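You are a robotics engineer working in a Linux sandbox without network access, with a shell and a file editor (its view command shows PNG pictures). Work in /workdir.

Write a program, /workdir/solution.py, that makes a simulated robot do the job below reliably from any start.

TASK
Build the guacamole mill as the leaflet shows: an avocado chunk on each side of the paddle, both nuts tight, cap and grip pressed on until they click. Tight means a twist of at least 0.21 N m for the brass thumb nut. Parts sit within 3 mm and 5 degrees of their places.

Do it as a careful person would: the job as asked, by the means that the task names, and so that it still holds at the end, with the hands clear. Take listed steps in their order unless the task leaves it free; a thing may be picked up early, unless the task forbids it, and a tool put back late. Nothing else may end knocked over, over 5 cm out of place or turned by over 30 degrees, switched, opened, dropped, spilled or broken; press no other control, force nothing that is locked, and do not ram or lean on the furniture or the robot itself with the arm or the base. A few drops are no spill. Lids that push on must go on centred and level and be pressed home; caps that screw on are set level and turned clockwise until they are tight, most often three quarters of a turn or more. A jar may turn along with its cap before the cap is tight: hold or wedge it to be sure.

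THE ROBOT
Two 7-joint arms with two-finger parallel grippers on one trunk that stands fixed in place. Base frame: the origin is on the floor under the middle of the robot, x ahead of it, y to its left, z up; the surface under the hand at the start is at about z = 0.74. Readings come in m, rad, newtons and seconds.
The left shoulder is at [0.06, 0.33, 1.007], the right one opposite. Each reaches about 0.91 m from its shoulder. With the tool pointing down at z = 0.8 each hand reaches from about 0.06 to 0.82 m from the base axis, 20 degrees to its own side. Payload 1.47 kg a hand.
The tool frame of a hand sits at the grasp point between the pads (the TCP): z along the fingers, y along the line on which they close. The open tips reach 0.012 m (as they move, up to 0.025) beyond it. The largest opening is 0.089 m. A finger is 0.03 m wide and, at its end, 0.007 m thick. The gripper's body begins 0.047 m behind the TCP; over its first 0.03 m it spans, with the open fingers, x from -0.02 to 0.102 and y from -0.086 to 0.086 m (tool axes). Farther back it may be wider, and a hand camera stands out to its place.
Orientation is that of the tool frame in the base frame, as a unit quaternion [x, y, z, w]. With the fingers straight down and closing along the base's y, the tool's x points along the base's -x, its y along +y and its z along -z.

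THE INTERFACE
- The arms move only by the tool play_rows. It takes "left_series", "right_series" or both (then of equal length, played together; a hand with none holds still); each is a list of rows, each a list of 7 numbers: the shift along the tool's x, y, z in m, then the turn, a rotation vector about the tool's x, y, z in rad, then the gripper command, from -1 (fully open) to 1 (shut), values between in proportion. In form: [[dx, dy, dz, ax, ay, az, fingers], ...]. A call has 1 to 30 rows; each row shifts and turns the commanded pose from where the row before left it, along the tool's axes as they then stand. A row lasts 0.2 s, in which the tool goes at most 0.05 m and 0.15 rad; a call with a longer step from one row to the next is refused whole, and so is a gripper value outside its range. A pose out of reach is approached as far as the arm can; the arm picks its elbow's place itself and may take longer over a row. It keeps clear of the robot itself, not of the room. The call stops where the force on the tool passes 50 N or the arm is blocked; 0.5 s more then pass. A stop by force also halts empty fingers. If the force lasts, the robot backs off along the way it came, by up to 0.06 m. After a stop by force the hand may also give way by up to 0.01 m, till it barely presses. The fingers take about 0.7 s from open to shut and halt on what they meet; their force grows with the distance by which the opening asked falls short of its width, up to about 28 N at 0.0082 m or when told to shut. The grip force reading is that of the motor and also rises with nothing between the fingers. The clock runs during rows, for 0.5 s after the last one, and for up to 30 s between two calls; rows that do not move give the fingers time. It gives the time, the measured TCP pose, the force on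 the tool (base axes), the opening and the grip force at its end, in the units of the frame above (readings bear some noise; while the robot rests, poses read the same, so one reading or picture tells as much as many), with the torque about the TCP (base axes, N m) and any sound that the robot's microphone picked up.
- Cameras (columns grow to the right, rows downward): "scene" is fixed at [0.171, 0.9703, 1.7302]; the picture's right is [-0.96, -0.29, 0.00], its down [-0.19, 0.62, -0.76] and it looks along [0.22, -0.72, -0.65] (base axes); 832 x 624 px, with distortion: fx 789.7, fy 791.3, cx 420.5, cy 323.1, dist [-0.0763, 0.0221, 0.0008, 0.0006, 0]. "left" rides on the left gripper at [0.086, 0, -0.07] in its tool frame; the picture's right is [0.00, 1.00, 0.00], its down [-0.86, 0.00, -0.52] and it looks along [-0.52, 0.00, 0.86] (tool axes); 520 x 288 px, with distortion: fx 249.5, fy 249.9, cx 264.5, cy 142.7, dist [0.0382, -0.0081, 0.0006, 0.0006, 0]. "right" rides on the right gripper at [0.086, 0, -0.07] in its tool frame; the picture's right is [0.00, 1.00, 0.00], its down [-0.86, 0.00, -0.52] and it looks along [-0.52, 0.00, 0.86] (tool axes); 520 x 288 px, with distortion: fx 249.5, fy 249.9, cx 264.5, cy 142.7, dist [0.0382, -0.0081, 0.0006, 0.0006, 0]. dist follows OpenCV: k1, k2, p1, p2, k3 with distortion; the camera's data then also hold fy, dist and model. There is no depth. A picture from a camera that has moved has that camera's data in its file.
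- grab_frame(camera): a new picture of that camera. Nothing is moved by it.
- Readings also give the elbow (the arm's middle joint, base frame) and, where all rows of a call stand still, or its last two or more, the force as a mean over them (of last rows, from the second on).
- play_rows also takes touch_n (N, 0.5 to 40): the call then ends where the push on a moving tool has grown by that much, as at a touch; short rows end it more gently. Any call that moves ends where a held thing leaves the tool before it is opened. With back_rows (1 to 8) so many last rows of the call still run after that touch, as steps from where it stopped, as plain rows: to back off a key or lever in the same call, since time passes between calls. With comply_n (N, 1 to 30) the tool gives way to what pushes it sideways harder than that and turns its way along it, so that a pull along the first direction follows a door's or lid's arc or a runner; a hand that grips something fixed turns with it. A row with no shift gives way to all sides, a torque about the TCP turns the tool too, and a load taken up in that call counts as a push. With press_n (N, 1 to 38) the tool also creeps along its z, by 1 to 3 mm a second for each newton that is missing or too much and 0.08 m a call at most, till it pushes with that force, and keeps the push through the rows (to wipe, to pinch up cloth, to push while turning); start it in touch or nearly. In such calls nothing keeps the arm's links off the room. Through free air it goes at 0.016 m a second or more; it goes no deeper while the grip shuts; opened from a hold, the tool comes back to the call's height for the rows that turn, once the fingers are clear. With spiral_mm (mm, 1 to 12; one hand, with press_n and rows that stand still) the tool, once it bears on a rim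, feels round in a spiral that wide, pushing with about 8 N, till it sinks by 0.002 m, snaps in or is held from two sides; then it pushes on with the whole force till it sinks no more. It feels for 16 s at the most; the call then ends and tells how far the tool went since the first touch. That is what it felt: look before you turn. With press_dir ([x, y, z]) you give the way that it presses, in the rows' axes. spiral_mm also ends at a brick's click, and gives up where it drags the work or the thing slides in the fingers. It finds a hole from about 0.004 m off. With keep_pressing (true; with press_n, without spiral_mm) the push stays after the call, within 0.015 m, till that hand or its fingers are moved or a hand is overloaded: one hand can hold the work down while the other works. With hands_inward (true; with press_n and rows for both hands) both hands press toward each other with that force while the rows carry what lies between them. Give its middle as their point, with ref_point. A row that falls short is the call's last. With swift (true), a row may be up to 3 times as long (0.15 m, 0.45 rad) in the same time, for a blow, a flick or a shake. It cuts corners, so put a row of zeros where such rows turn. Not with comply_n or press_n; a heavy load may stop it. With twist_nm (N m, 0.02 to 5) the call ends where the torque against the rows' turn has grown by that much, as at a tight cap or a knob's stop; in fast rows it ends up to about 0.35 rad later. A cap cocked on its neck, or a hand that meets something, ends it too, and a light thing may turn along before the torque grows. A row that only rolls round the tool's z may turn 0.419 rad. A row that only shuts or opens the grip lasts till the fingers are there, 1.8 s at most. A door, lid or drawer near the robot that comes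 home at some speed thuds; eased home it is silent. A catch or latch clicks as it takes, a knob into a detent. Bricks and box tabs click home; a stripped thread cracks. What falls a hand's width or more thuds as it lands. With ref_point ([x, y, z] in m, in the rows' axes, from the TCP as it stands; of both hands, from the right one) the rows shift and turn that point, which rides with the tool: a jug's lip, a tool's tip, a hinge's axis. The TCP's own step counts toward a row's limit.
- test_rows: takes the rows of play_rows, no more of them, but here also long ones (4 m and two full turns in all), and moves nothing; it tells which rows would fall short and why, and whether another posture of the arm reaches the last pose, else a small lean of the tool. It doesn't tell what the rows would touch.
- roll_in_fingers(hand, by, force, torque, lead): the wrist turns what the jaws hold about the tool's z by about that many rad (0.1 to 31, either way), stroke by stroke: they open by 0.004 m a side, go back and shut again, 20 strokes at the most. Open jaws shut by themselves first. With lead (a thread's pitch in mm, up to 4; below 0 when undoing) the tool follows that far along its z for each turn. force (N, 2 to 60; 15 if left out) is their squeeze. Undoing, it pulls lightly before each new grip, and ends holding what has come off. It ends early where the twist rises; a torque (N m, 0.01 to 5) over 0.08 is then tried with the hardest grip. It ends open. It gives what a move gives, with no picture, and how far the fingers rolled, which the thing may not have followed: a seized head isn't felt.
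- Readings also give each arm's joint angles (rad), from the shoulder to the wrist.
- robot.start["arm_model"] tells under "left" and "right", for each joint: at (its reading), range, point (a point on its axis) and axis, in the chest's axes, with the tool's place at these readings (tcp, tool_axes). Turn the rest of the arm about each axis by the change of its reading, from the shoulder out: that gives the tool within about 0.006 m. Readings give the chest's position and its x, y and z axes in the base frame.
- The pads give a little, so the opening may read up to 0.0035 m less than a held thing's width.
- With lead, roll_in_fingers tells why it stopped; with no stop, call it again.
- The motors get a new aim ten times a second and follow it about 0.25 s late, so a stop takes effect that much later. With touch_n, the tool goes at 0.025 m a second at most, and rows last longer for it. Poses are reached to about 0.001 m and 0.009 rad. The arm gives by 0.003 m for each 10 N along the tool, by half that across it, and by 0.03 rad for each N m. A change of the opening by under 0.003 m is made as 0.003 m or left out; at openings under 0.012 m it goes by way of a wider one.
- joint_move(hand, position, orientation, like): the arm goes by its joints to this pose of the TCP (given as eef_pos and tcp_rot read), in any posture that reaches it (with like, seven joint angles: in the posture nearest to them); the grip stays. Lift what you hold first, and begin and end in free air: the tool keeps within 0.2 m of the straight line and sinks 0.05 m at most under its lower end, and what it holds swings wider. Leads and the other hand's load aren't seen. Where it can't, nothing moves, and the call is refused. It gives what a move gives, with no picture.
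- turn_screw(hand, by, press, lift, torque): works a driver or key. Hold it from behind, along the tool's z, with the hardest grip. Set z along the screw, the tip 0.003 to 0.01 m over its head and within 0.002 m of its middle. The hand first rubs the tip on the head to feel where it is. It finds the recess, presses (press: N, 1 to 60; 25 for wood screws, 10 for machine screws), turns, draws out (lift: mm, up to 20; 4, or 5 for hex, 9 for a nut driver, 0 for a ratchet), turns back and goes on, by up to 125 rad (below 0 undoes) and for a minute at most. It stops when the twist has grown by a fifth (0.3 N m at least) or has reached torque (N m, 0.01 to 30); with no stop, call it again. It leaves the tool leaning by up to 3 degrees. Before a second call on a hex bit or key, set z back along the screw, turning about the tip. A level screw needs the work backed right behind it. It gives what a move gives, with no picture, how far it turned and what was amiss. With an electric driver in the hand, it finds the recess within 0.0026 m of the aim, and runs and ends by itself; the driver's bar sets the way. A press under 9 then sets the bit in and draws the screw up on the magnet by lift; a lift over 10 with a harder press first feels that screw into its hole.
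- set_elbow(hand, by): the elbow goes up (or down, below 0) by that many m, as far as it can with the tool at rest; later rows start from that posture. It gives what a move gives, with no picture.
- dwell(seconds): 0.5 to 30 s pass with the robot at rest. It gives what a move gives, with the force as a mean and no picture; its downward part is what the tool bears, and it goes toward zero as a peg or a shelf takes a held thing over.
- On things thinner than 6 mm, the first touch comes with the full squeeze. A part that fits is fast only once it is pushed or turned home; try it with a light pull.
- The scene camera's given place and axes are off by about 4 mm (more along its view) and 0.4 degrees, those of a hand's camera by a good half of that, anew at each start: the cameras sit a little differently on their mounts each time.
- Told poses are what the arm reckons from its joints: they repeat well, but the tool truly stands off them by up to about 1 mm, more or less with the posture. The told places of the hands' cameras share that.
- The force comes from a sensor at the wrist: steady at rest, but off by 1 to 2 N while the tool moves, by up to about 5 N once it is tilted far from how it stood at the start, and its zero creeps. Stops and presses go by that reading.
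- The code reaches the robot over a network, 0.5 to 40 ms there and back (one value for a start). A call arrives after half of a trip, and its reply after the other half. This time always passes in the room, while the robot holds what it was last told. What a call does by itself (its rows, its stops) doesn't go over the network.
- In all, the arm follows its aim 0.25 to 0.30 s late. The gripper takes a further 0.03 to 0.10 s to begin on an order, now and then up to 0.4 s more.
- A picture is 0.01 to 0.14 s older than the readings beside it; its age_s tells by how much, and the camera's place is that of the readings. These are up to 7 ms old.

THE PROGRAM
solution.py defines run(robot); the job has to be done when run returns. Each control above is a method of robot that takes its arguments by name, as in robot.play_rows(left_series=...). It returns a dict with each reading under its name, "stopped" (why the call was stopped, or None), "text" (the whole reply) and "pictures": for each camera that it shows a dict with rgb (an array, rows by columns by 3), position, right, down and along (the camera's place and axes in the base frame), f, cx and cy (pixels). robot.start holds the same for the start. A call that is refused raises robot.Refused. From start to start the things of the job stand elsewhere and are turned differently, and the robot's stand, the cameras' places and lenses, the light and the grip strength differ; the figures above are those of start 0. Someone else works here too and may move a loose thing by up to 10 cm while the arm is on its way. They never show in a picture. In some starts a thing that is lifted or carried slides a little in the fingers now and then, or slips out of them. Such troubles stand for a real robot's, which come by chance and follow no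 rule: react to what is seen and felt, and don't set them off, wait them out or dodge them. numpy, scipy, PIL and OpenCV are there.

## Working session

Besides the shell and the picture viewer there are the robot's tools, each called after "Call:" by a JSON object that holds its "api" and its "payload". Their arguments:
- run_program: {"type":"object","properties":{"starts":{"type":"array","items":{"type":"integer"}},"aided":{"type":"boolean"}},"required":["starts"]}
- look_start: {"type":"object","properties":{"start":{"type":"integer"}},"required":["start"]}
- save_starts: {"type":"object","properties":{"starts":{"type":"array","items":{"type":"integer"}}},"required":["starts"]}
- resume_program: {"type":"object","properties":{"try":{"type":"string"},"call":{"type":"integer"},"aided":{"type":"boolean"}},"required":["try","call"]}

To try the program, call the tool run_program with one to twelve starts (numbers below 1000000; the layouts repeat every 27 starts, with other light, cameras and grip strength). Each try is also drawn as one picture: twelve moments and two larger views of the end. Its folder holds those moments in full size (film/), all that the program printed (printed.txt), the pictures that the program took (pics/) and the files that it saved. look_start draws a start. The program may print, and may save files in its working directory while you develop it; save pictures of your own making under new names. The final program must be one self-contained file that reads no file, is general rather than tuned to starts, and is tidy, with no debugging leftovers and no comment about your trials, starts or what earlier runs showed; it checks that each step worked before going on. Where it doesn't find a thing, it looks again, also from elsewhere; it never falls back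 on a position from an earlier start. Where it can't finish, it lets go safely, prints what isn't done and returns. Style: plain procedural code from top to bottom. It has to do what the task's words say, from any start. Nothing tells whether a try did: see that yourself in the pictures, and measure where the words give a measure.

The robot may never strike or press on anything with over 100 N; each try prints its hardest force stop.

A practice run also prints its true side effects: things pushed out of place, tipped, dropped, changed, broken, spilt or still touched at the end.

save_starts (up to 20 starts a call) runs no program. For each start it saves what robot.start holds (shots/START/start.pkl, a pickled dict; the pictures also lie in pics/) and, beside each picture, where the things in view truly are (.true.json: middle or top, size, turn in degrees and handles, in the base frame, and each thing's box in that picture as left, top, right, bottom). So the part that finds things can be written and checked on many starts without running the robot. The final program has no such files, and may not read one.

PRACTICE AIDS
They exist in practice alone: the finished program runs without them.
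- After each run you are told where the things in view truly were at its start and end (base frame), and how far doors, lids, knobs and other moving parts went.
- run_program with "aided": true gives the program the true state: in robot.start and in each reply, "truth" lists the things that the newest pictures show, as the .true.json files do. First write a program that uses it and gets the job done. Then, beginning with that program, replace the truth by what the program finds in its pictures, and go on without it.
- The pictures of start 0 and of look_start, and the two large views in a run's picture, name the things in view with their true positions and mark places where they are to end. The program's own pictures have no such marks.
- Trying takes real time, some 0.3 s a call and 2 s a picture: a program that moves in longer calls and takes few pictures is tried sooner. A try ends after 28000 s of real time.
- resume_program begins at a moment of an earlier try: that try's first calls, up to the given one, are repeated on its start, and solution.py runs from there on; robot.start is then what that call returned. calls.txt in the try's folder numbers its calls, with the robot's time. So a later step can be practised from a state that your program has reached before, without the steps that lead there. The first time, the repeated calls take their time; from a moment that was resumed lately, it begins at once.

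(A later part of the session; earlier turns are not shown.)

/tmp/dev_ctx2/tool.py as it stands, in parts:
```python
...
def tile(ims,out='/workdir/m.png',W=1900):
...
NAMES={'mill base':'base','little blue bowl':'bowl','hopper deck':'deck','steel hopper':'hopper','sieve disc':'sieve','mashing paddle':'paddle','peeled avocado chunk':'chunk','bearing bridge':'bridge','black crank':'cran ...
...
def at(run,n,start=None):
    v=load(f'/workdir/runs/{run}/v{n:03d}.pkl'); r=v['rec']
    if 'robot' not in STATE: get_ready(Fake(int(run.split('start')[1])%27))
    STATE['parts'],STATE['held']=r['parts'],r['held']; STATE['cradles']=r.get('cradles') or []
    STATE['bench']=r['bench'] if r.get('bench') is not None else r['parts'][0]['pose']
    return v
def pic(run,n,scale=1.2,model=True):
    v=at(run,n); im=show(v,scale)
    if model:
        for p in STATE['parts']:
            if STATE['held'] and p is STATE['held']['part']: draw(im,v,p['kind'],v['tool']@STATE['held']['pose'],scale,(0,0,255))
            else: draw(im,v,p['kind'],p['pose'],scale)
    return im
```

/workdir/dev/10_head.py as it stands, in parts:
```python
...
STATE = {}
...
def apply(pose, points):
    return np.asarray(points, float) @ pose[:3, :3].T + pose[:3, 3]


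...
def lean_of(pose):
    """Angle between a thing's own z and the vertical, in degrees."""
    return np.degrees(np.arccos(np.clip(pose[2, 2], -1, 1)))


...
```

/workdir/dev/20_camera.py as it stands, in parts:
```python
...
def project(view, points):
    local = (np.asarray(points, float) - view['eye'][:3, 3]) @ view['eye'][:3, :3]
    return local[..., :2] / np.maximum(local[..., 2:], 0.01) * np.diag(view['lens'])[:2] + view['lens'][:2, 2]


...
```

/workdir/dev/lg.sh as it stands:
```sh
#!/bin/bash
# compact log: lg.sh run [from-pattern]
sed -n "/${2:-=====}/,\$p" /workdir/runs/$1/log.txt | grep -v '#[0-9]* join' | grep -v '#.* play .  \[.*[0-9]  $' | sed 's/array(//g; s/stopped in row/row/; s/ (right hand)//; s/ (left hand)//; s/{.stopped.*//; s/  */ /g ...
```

View /workdir/runs/014_start6/film.png

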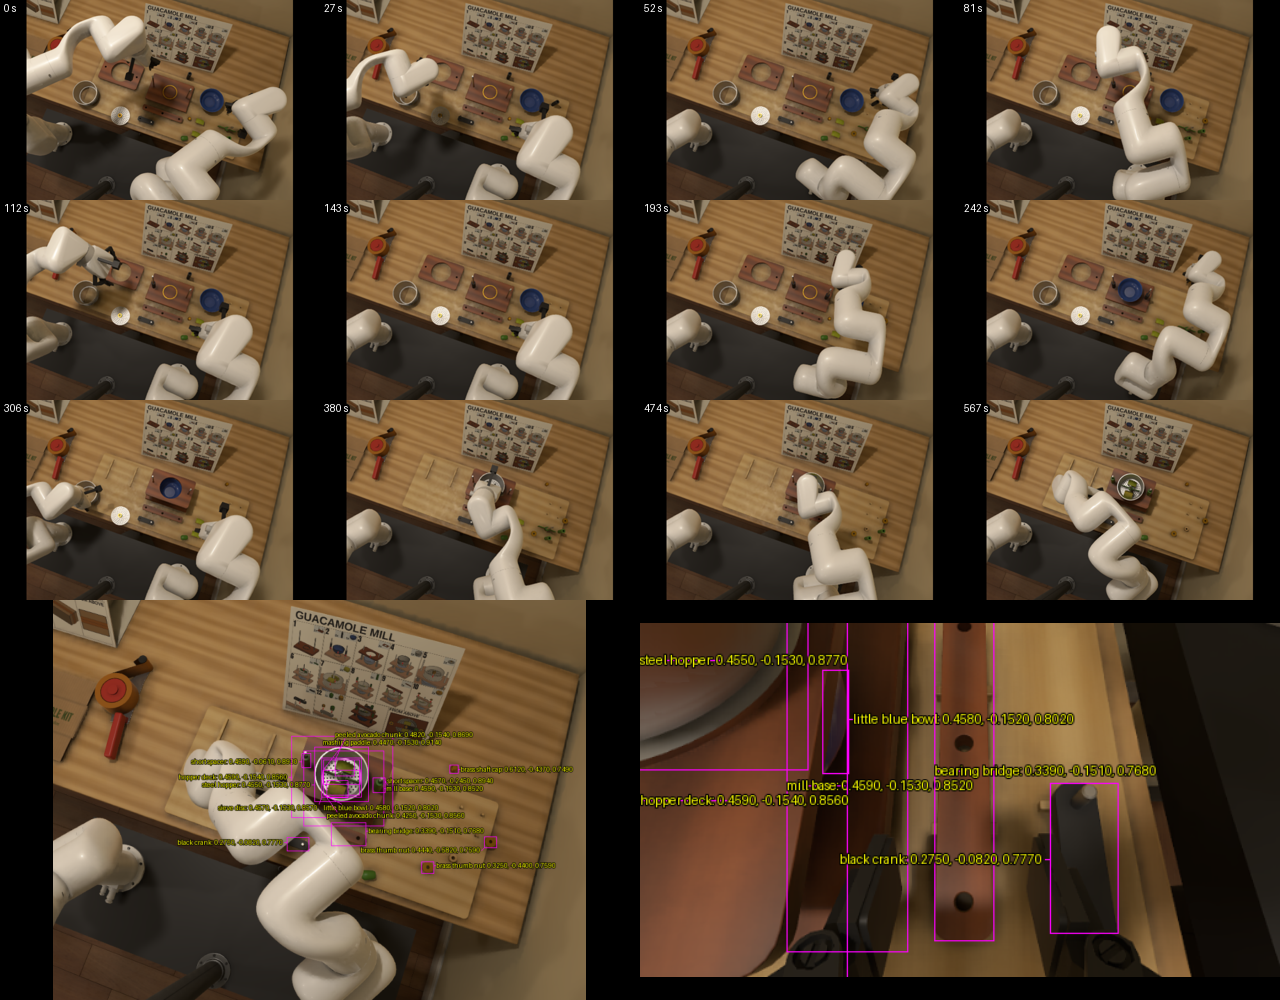

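```bash
cd /workdir && W=200 dev/lg.sh 014_start6 | head -110; ls runs/014_start6 runs/014_start6/film | head -150 | tr '\n' ' '
```

```text
 182.3 ===== bowl checkpoint 105
 187.2 #109 look right
 187.2 close look bowl [(0.93, [ 0.4818, -0.3734, 0.7794]), 0)]
 187.2 plan right 0.95 0.027999999999999997 tool lean 15
 191.7 #113 look right
 191.7 hover bowl 0.44 [-0. 0.0002 -0.0003] 0
 194.6 #115 play r {'touch_n': 4} [ 0.5115 -0.3165 0.8351] F [0.4, -0.1, -0.1] T [0.02, 0.06, -0.02] w 0.0279 0.0 
 196.6 #116 play r {'touch_n': 4} [ 0.5113 -0.3164 0.8146] F [0.4, 0.0, 0.0] T [0.02, 0.06, -0.02] w 0.0279 0.1 
 197.6 #118 look right
 197.6 in hand 0.37 [0.0012 0. 0.0001] [ 0.1802 -0.8162 0.1042]
 206.4 #124 look right
 206.4 in hand 0.56 [-0.0001 0.0002 -0.0002] [ 0.2555 0.1392 -0.0525]
 206.4 in hand 0.56 [-0. 0.0004 -0.0005] [ 0.445 0.0663 -0.0436]
 209.4 over [-0.0003 -0.0002 0.012 ] [-0.2347 -0.0153 0.1008]
 212.2 #126 play r {'touch_n': 4} [ 0.3977 -0.1356 0.8367] F [0.3, -0.3, 0.1] T [-0.04, 0.06, 0.0] w 0.0068 27.9 row 9: TOUCH 
 212.2 height -0.0008 [0.0002 0.0001]
 219.1 #132 look right
 219.1 measure base 1.0 [ 0.4592 -0.1531 0.7519] [-0. -0.0004 -0.0001] -0.6
 219.1 measure bowl 0.99 [ 0.4581 -0.1518 0.7738] [-0.0013 0.0013 -0. ] 74.4
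 219.1 ===== deck checkpoint 132
 224.9 #135 look right
 224.9 close look cap [(0.88, [ 0.3592, -0.2958, 0.7611]), 0)]
 229.5 #138 look right
 229.5 hover cap 0.97 [ 0.0001 -0.0001 0. ] 0
 232.5 #140 play r {'touch_n': 4} [ 0.3587 -0.2963 0.7999] F [0.3, -0.1, -0.3] T [0.01, 0.03, 0.0] w 0.0411 0.0 
 234.4 #141 play r {'touch_n': 4} [ 0.3591 -0.2962 0.7803] F [0.2, 0.1, -0.1] T [-0.01, 0.04, 0.0] w 0.0411 0.2 
 235.6 #143 look right
 235.6 in hand 0.87 [-0.0006 -0. -0. ] [0.0066 0.0097 0.0056]
 241.8 #148 look right
 241.8 in hand 1.0 [-0. -0. -0.] [-0.012 -0.0055 0.0105]
 241.8 in hand 0.99 [-0. -0. 0.] [-0.0103 -0.2377 0.0273]
 245.0 over [ 0.0001 -0.0003 0.0113] [-0.1091 0.2932 0.0163]
 247.1 #150 play r {'touch_n': 4} [ 0.6118 -0.4375 0.7684] F [0.5, -0.3, 0.0] T [0.04, 0.03, 0.0] w 0.0187 27.6 row 7: TOUCH 
 247.1 height 0.0001 [ 0.0002 -0.0003]
 250.8 ===== deck checkpoint 153
 255.4 #156 look left
 255.4 close look deck [(0.86, [0.484 , 0.1356, 0.7676]), 0)]
 255.4 plan left 1.04 0.039 tool lean 0
 259.3 #159 look left
 259.3 measure base 0.98 [ 0.4595 -0.1538 0.7519] [ 0.0003 -0.0007 0. ] -0.7
 267.3 #164 look left
 267.3 hover deck 0.93 [-0.0006 0.0003 0.0001] 0
 270.2 #166 play l {'touch_n': 4} [0.42 0.1365 0.8018] F [-0.4, -0.4, 0.1] T [0.06, -0.05, 0.0] w 0.0392 0.0 
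 272.2 #167 play l {'touch_n': 4} [0.4198 0.1368 0.782 ] F [-0.4, -0.3, 0.2] T [0.04, -0.05, 0.01] w 0.0392 0.2 
 273.4 #169 look left
 273.4 in hand 0.81 [-0.0001 0.001 -0.0005] [-0.0316 0.1254 -0.2142]
 280.8 #175 look left
 280.8 in hand 0.73 [-0.0002 -0. -0.0002] [ 0.085 -0.0297 -0.1595]
 280.8 in hand 0.73 [-0.0001 -0.0001 -0.0002] [ 0.0725 -0.0852 -0.2279]
 282.0 over [-0.0002 -0.0002 0.1089] [ 0.1831 0.0539 -0.2783]
 288.6 #177 play l {'touch_n': 4} [ 0.3965 -0.1531 0.8746] F [-0.4, -0.2, -1.6] T [0.04, 0.05, 0.01] w 0.0187 27.8 
 290.8 #178 play l {'touch_n': 4} [ 0.3972 -0.1531 0.8698] F [-0.6, -0.2, 0.2] T [-0.02, -0.02, -0.01] w 0.0187 28.5 row 6: TOUCH 
 290.8 height 0.0003 [ 0.0004 -0.0001]
 298.0 #183 look left
 298.0 measure deck 0.82 [ 0.4606 -0.1534 0.8491] [0.0007 0.0006 0.0002] 179.1
 298.0 ===== hopper checkpoint 183
 302.2 #185 look left
 302.2 close look hopper [(0.64, [0.3059, 0.2627, 0.8177]), 0)]
 302.2 plan left 0.61 0.027 tool lean 7
 306.9 #188 look left
 306.9 hover hopper 0.62 [-0.0002 -0.0001 -0.0004] 0
 309.8 #190 play l {'touch_n': 4} [0.2618 0.2179 0.8446] F [-0.3, -0.5, 0.1] T [0.07, -0.03, 0.01] w 0.0279 0.0 
 311.8 #191 play l {'touch_n': 4} [0.2622 0.2181 0.8251] F [-0.1, -0.3, 0.1] T [0.04, -0.01, 0.01] w 0.0279 0.1 
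 312.7 #193 look left
 312.7 in hand 0.64 [ 0.0006 0.0016 -0.0009] [1.2532 0.149 0.087 ]
 320.1 #198 look left
 320.1 in hand 0.44 [ 0.0004 0.0044 -0.003 ] [ 3.8253 -0.4063 -0.0798]
 320.1 in hand 0.43 [-0.0006 0.005 -0.0028] [ 4.1673 0.2688 -0.0666]
 323.6 #202 look left
 323.6 in hand 0.4 [-0.0007 0.0005 0.0001] [ 0.3623 0.529 -0.0557]
 323.6 in hand 0.4 [-0.0009 0.0008 0.0004] [ 0.484 0.6046 -0.031 ]
 326.4 over [-0.0005 0.0002 0.019 ] [ 0.0276 -0.0339 0.2702]
 329.6 #204 play l {'touch_n': 4} [ 0.4042 -0.1863 0.9203] F [-0.1, -0.1, -1.3] T [0.01, 0.05, 0.01] w 0.0044 26.2 
 329.6 height -0.0028 [-0.0008 -0.0004]
 335.4 #209 look left
 335.4 measure deck 0.84 [ 0.4602 -0.1541 0.8492] [-0.0004 -0.0007 0.0001] 179.0
 335.4 measure hopper 0.38 [ 0.457 -0.1539 0.8492] [-0.0024 0.0006 -0. ] -61.0
 335.4 ===== sieve checkpoint 209
 339.5 #211 look left
 339.5 close look sieve [(0.75, [0.2572, 0.0565, 0.7535]), 0)]
 339.5 plan left 2.76 0.044 tool lean 0
 345.9 #214 look left
 345.9 hover sieve 0.83 [-0.0002 -0.0001 0. ] 0
 348.8 #216 play l {'touch_n': 4} [0.2571 0.0568 0.8019] F [-0.4, -0.5, 0.1] T [0.07, -0.06, 0.0] w 0.044 0.0 
 350.8 #217 play l {'touch_n': 4} [0.2567 0.0561 0.7821] F [-0.5, -0.2, 0.3] T [0.04, -0.05, 0.0] w 0.044 0.0 
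 351.7 #219 look left
 351.7 in hand 0.78 [-0. 0.0001 -0.0001] [ 0.301 -0.1099 -0.0155]
 359.6 #225 look left
 359.6 in hand 0.79 [ 0.0003 -0.0001 0.0008] [-0.0586 1.0407 -0.0071]
 359.6 in hand 0.77 [ 0.0005 -0.0001 0.0006] [-0.0415 1.2077 0.0437]
 362.4 over [-0. 0.0002 0.0165] [-0.0114 -0.1601 0.1684]
 365.5 #227 play l {'touch_n': 4} [ 0.4578 -0.1537 0.8787] F [-0.4, -0.6, -1.0] T [0.08, -0.07, 0.01] w 0.0205 28.1 
 365.5 height -0.0028 [0.0007 0.0006]
 371.4 #232 look left
 371.4 measure deck 0.87 [ 0.4602 -0.1542 0.8493] [ 0. -0. 0.0001] 179.0
 371.4 measure sieve 0.22 [ 0.4584 -0.1538 0.8523] [ 0.0008 -0.0005 -0. ] -46.0
 371.4 ===== paddle checkpoint 232
 376.8 #235 look right
 376.8 close look paddle [(0.78, [ 0.3704, -0.4969, 0.7659]), 0)]
 376.8 plan right 0.47 0.032 tool lean 0
 380.6 #238 look right
 380.6 measure deck 0.88 [ 0.4597 -0.1531 0.8494] [-0.0004 0.0011 0. ] 179.2
 380.6 measure sieve 0.04 [ 0.4585 -0.1534 0.8523] [ 0.0014 -0.0012 -0. ] -45.8
 385.5 #243 look right
 385.5 hover paddle 0.91 [-0.0006 0.0002 0. ] 0
 388.5 #245 play r {'touch_n': 4} [ 0.3698 -0.4968 0.872 ] F [0.2, 0.0, 0.0] T [0.01, 0.03, 0.0] w 0.0319 0.0 
 390.5 #246 play r {'touch_n': 4} [ 0.3701 -0.497 0.8515] F [0.3, 0.1, -0.1] T [0.0, 0.04, 0.0] w 0.0319 0.1 
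 391.6 #248 look right
 391.6 in hand 0.91 [-0.0002 -0. -0.0001] [ 0.0277 -0.028 -0.1805]
 399.0 #254 look right
runs/014_start6: calls.txt ck105.pkl ck132.pkl ck153.pkl ck183.pkl ck209.pkl ck232.pkl ck262.pkl ck287.pkl ck317.pkl ck341.pkl ck364.pkl film film.png log.txt pics printed.txt solution.py v109.pkl v113.pkl v118.pkl v124.pkl v132.pkl v135.pkl v138.pkl v143.pkl v148.pkl v156.pkl v159.pkl v164.pkl v169.pkl v175.pkl v183.pkl v185.pkl v188.pkl v193.pkl v198.pkl v202.pkl v209.pkl v211.pkl v214.pkl v219.pkl v225.pkl v232.pkl v235.pkl v238.pkl v243.pkl v248.pkl v254.pkl v262.pkl v265.pkl v268.pkl v273.pkl v279.pkl v287.pkl v291.pkl v295.pkl v300.pkl v306.pkl v317.pkl v321.pkl v324.pkl v329.pkl v334.pkl v341.pkl v344.pkl v347.pkl v352.pkl v357.pkl v364.pkl v366.pkl v368.pkl v372.pkl v375.pkl v376.pkl  runs/014_start6/film: 00_0s.png 01_27s.png 02_52s.png 03_81s.png 04_112s.png 05_143s.png 06_193s.png 07_242s.png 08_306s.png 09_380s.png 10_474s.png 11_567s.png 
```

```bash
cd /workdir && cat > /tmp/a.py <<'E'
exec(open('/workdir/dev/tool.py').read())
ims=[]
for n in (183,209,232,238,262,287,317,364):
    v=at('014_start6',n)
    print(n,[(t['name'][-7:],t['centre'],t['size'],t['tilt'],t['yaw']) for t in v['rec']['truth'] or [] if NAMES.get(t['name']) in ('hopper','sieve','paddle','chunk','deck') and abs(t['centre'][0]-0.459)<0.05 and abs(t['centre'][1]+0.153)<0.05])
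    im=pic('014_start6',n,3,model=False); p=project(v,[0.459,-0.153,0.88])*3
    ims.append(im[max(0,int(p[1])-290):int(p[1])+290,int(p[0])-300:int(p[0])+300])
tile(ims[1:7])
E
python3 /tmp/a.py
```

```text
183 [('er deck', [0.46, -0.153, 0.855], [0.224, 0.144, 0.012], 0, -91.0)]
209 [('er deck', [0.46, -0.153, 0.855], [0.224, 0.144, 0.012], 0, -91.0), (' hopper', [0.459, -0.154, 0.876], [0.128, 0.128, 0.066], 0, 114.0)]
232 [('er deck', [0.459, -0.153, 0.855], [0.224, 0.144, 0.012], 0, -91.0), (' hopper', [0.458, -0.153, 0.876], [0.128, 0.128, 0.066], 0, 114.0), ('ve disc', [0.457, -0.153, 0.856], [0.1, 0.1, 0.019], 0, 111.0)]
238 [('er deck', [0.459, -0.153, 0.855], [0.224, 0.144, 0.012], 0, -91.0), (' hopper', [0.458, -0.153, 0.876], [0.128, 0.128, 0.066], 0, 114.0), ('ve disc', [0.457, -0.153, 0.856], [0.1, 0.1, 0.019], 0, 111.0)]
262 [('er deck', [0.459, -0.153, 0.855], [0.224, 0.144, 0.012], 0, -91.0), (' hopper', [0.458, -0.153, 0.876], [0.128, 0.128, 0.066], 0, 114.0), ('ve disc', [0.457, -0.153, 0.856], [0.1, 0.1, 0.019], 0, 111.0), (' paddle', [0.458, -0.153, 0.914], [0.094, 0.022, 0.128], 0, -91.0)]
287 [('er deck', [0.459, -0.153, 0.855], [0.224, 0.144, 0.012], 0, -91.0), (' hopper', [0.458, -0.153, 0.876], [0.128, 0.128, 0.066], 0, 114.0), ('ve disc', [0.457, -0.153, 0.856], [0.1, 0.1, 0.019], 0, 111.0), (' paddle', [0.458, -0.153, 0.914], [0.094, 0.022, 0.128], 0, -91.0), ('o chunk', [0.484, -0.153, 0.864], [0.042, 0.029, 0.029], 0, -91.0)]
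317 [('er deck', [0.459, -0.153, 0.855], [0.224, 0.144, 0.012], 0, -91.0), (' hopper', [0.458, -0.153, 0.876], [0.128, 0.128, 0.066], 0, 114.0), ('ve disc', [0.457, -0.153, 0.856], [0.1, 0.1, 0.019], 0, 111.0), (' paddle', [0.458, -0.153, 0.914], [0.094, 0.022, 0.128], 0, -90.0), ('o chunk', [0.426, -0.152, 0.859], [0.042, 0.029, 0.029], 110, 91.0), ('o chunk', [0.484, -0.153, 0.864], [0.042, 0.029, 0.029], 0, -91.0)]
364 [('er deck', [0.459, -0.153, 0.855], [0.224, 0.144, 0.012], 0, -91.0), (' hopper', [0.458, -0.153, 0.876], [0.128, 0.128, 0.066], 0, 114.0), ('ve disc', [0.457, -0.153, 0.856], [0.1, 0.1, 0.019], 0, 111.0), (' paddle', [0.458, -0.153, 0.914], [0.094, 0.022, 0.128], 0, -90.0), ('o chunk', [0.426, -0.152, 0.859], [0.042, 0.029, 0.029], 110, 91.0), ('o chunk', [0.484, -0.153, 0.864], [0.042, 0.029, 0.029], 0, -91.0)]
```

View /workdir/m.png

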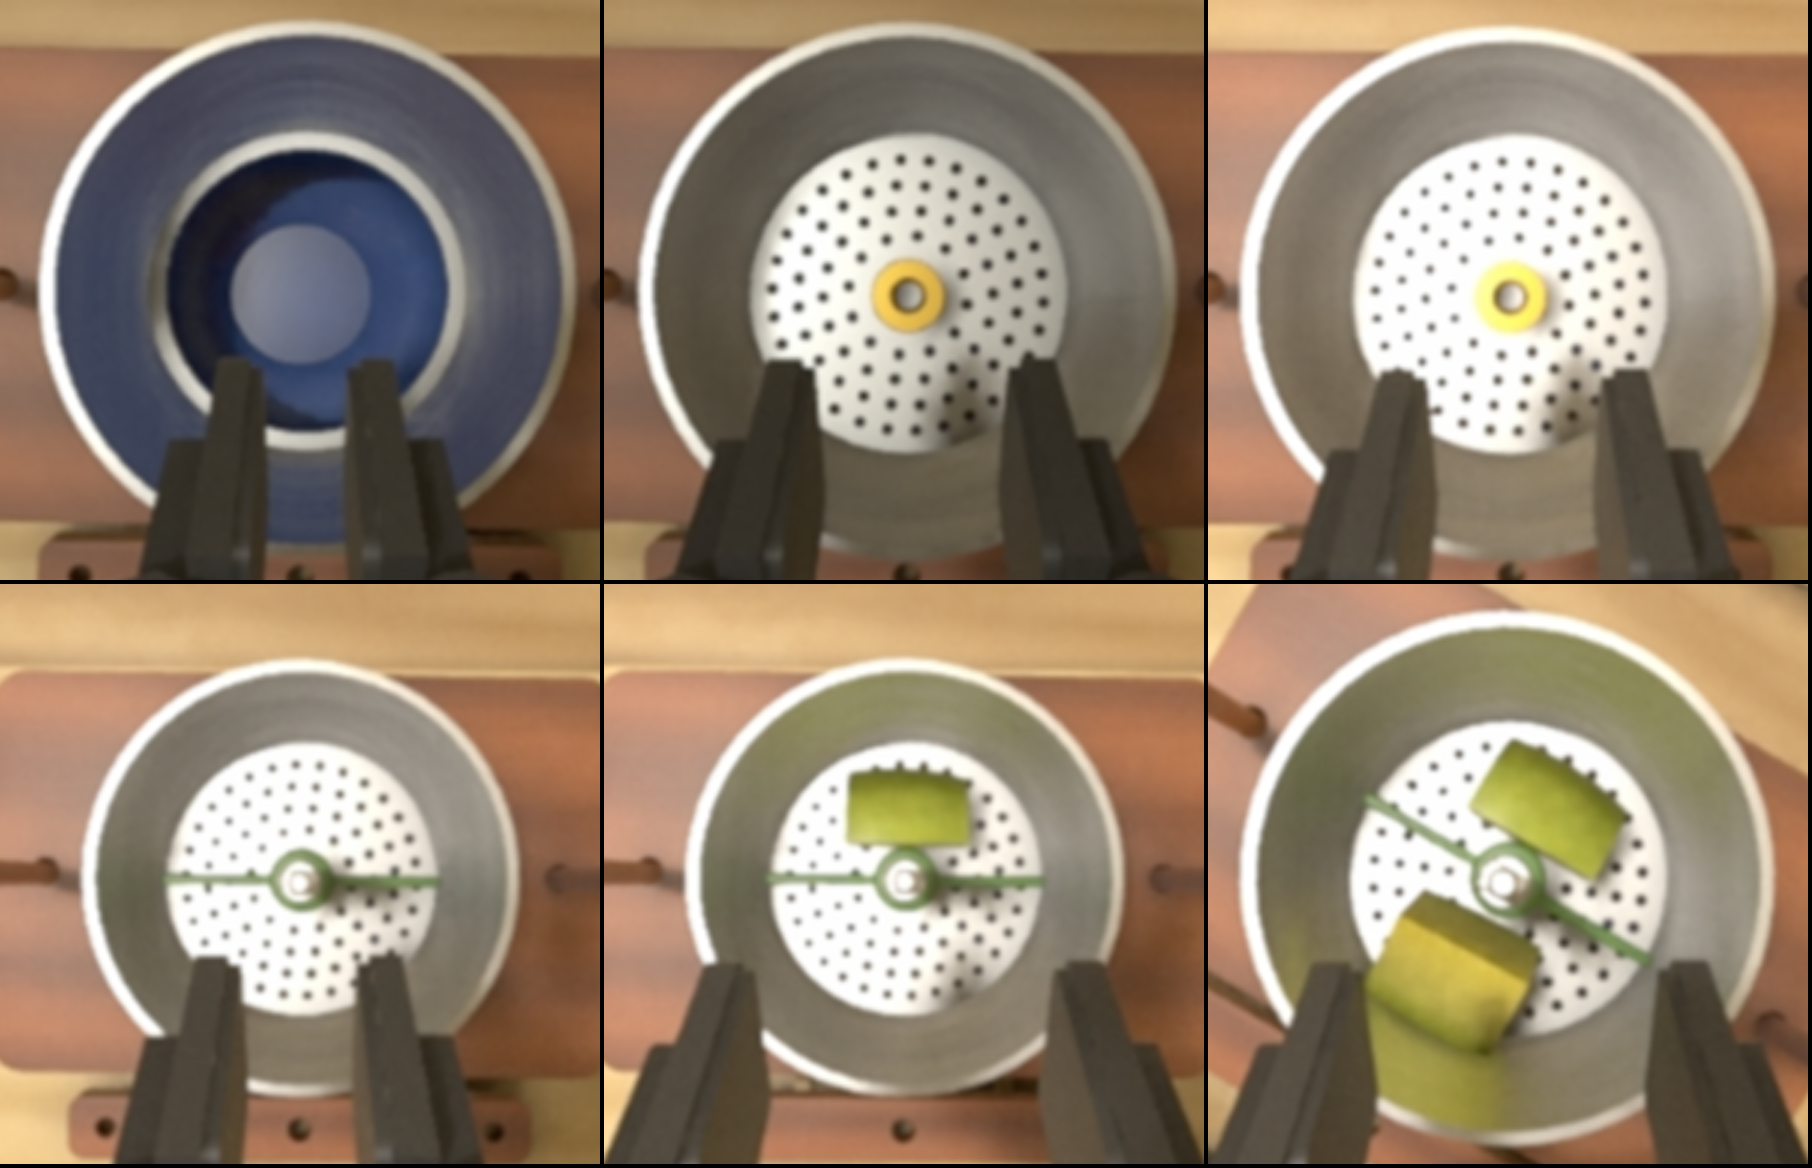

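```bash
cd /workdir && cat > /tmp/a.py <<'E'
exec(open('/workdir/dev/tool.py').read())
ims=[]
for n in (273,279,300,306):
    v=at('014_start6',n)
    print(n,[(t['name'][-7:],t['centre'],t['tilt'],t['yaw']) for t in v['rec']['truth'] or [] if NAMES.get(t['name']) in ('chunk',)], v['tool'][:3,3], v['opening'])
    h=STATE['held']; P=v['tool']@h['pose']; print('  model',apply(P,[0,0,0.0145]),lean_of(P))
    ims.append(pic('014_start6',n,1.8))
ims.append(pic('014_start6',372,1.8));ims.append(pic('014_start6',375,1.8))
tile(ims)
E
python3 /tmp/a.py; grep -n '#29[0-9]\|#3[01][0-9] \|#37[0-9]' runs/014_start6/log.txt | cut -c1-200
```

```text
273 [('o chunk', [0.363, -0.352, 0.766], 0, -91.0), ('o chunk', [0.293, -0.351, 0.766], 0, -90.0)] [ 0.2898 -0.3512  0.7887] 0.0411
  model [ 0.293  -0.3512  0.766 ] 0.1120872177140081
279 [('o chunk', [0.363, -0.352, 0.766], 0, -91.0), ('o chunk', [0.483, -0.153, 0.927], 0, -91.0)] [ 0.4801 -0.1533  0.9499] 0.0411
  model [ 0.4837 -0.1536  0.9271] 0.17128448594979312
300 [('o chunk', [0.363, -0.352, 0.766], 0, -91.0), ('o chunk', [0.484, -0.153, 0.864], 0, -91.0)] [ 0.3598 -0.3523  0.7894] 0.0411
  model [ 0.3633 -0.3523  0.7668] 0.08192096777592466
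306 [('o chunk', [0.432, -0.155, 0.928], 0, 90.0), ('o chunk', [0.484, -0.153, 0.864], 0, -91.0)] [ 0.4354 -0.1543  0.9505] 0.0411
  model [ 0.4307 -0.1539  0.9278] 0.12447428103939465
264: 449.1 #290 play r  [ 0.3444 -0.3196  0.8627] F [0.5, -0.2, -0.2] T [0.02, 0.07, -0.05] w 0.0464 0.1  
265: 449.1 #291 look right
268: 453.4 #292 join r  [ 0.3601 -0.352   0.8698] F [0.3, 0.0, -0.1] T [0.02, 0.05, 0.0] w 0.0464 0.0  
269: 454.1 #293 play r  [ 0.3602 -0.3524  0.8494] F [0.4, 0.0, 0.0] T [0.01, 0.04, 0.0] w 0.0464 0.0  
270: 455.1 #294 play r  [ 0.3599 -0.3524  0.8493] F [0.3, 0.0, 0.0] T [0.02, 0.04, 0.0] w 0.064 0.0  
271: 455.1 #295 look right
273: 456.1 #296 play r  [ 0.3606 -0.3519  0.8344] F [0.3, 0.1, 0.1] T [0.0, 0.05, 0.01] w 0.0645 0.1  
274: 458.0 #297 play r {'touch_n': 4} [ 0.3603 -0.3522  0.8085] F [0.2, -0.1, 0.0] T [0.03, 0.04, 0.0] w 0.0645 0.1  
275: 460.0 #298 play r {'touch_n': 4} [ 0.3601 -0.3522  0.7885] F [0.2, 0.0, 0.1] T [0.03, 0.03, -0.01] w 0.0645 0.1  
276: 461.2 #299 play r  [ 0.3599 -0.3523  0.7892] F [0.2, 0.0, -0.1] T [0.03, 0.03, -0.01] w 0.0411 1.6  
277: 461.2 #300 look right
279: 462.6 #301 play r  [ 0.3605 -0.3519  0.8014] F [0.2, 0.0, -0.2] T [0.03, 0.03, 0.0] w 0.0411 1.6  
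280: 463.9 #302 play r  [ 0.3599 -0.3518  0.8494] F [0.2, -0.1, -0.3] T [0.04, 0.05, 0.0] w 0.0411 2.4  
281: 466.2 #303 play r  [ 0.3599 -0.3518  0.9297] F [0.3, -0.1, -0.2] T [0.04, 0.06, -0.01] w 0.0411 1.6  
282: 469.9 #304 join r  [ 0.4355 -0.1537  1.111 ] F [0.2, -0.2, -0.2] T [0.02, 0.03, -0.01] w 0.0411 1.6  
283: 471.6 #305 play r  [ 0.4354 -0.1543  0.9505] F [0.1, -0.2, 0.0] T [0.0, 0.04, 0.01] w 0.0411 1.4  
284: 471.6 #306 look right
287: 474.0 #307 play r  [ 0.4354 -0.1544  0.919 ] F [0.2, 0.0, -0.1] T [-0.01, 0.03, 0.0] w 0.0411 1.6  
289: 475.1 #308 play r {'touch_n': 2.5} [ 0.4358 -0.1541  0.9166] F [0.2, -0.1, -0.1] T [0.0, 0.04, 0.0] w 0.0407 2.2 stopped in row 3 (right hand): TOUCH {'stopped in row 3 (right hand)': "the force 
291: 476.7 #309 play r {'touch_n': 2.5} [ 0.4351 -0.1541  0.9108] F [0.3, 0.1, -0.4] T [-0.02, 0.05, -0.01] w 0.0407 1.7 stopped in row 5 (right hand): TOUCH {'stopped in row 5 (right hand)': "the for
293: 478.0 #310 play r {'touch_n': 2.5} [ 0.4355 -0.1538  0.9094] F [0.2, 0.0, 0.0] T [-0.01, 0.04, -0.01] w 0.0407 1.4 stopped in row 2 (right hand): TOUCH {'stopped in row 2 (right hand)': "the forc
295: 478.9 #311 play r  [ 0.4356 -0.1538  0.9095] F [0.4, 0.0, 0.1] T [-0.01, 0.06, -0.01] w 0.046 0.2  
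296: 480.5 #312 play r  [ 0.435  -0.1541  0.9299] F [0.3, -0.1, -0.1] T [0.0, 0.04, -0.01] w 0.046 0.0  
297: 481.5 #313 play r  [ 0.4348 -0.1543  0.9516] F [0.3, -0.1, -0.1] T [0.01, 0.04, -0.01] w 0.046 0.0  
298: 482.7 #314 play r  [ 0.4344 -0.1543  1.0314] F [0.4, -0.1, -0.4] T [0.01, 0.06, 0.0] w 0.046 0.0  
299: 486.1 #315 join r  [ 0.4273 -0.172   1.03  ] F [0.3, 0.0, -0.1] T [-0.02, 0.03, 0.01] w 0.046 0.2  
300: 487.1 #316 play r  [ 0.427  -0.1717  0.9851] F [0.3, 0.0, 0.1] T [-0.02, 0.02, 0.02] w 0.046 0.0  
301: 487.1 #317 look right
306: 488.3 #318 play r  [ 0.4261 -0.1722  1.03  ] F [0.4, -0.1, -0.1] T [-0.02, 0.03, 0.02] w 0.046 0.2  
307: 490.3 #319 join r  [ 0.3473 -0.5514  0.9075] F [0.5, -0.3, 0.2] T [0.02, 0.08, -0.01] w 0.046 0.1  
383: 563.3 #370 play r  [ 0.3401 -0.0577  0.8506] F [0.5, -0.2, -0.2] T [0.02, 0.06, -0.07] w 0.0279 0.2  
384: 564.5 #371 play r  [ 0.3401 -0.0577  0.8505] F [0.5, -0.3, 0.1] T [0.05, 0.07, -0.07] w 0.0519 0.1  
385: 564.5 #372 look right
387: 565.5 #373 play r  [ 0.3396 -0.0578  0.8368] F [-1.7, 1.1, 1.0] T [0.03, -0.02, 0.04] w 0.0519 0.0  
388: 566.7 #374 play r {'touch_n': 4} [ 0.3394 -0.0571  0.8316] F [-1.5, 1.2, 1.1] T [0.06, -0.02, 0.03] w 0.0519 0.1 stopped in row 3 (right hand): TOUCH {'stopped in row 3 (right hand)': "the force 
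390: 566.7 #375 look right
391: 566.7 #376 look left
```

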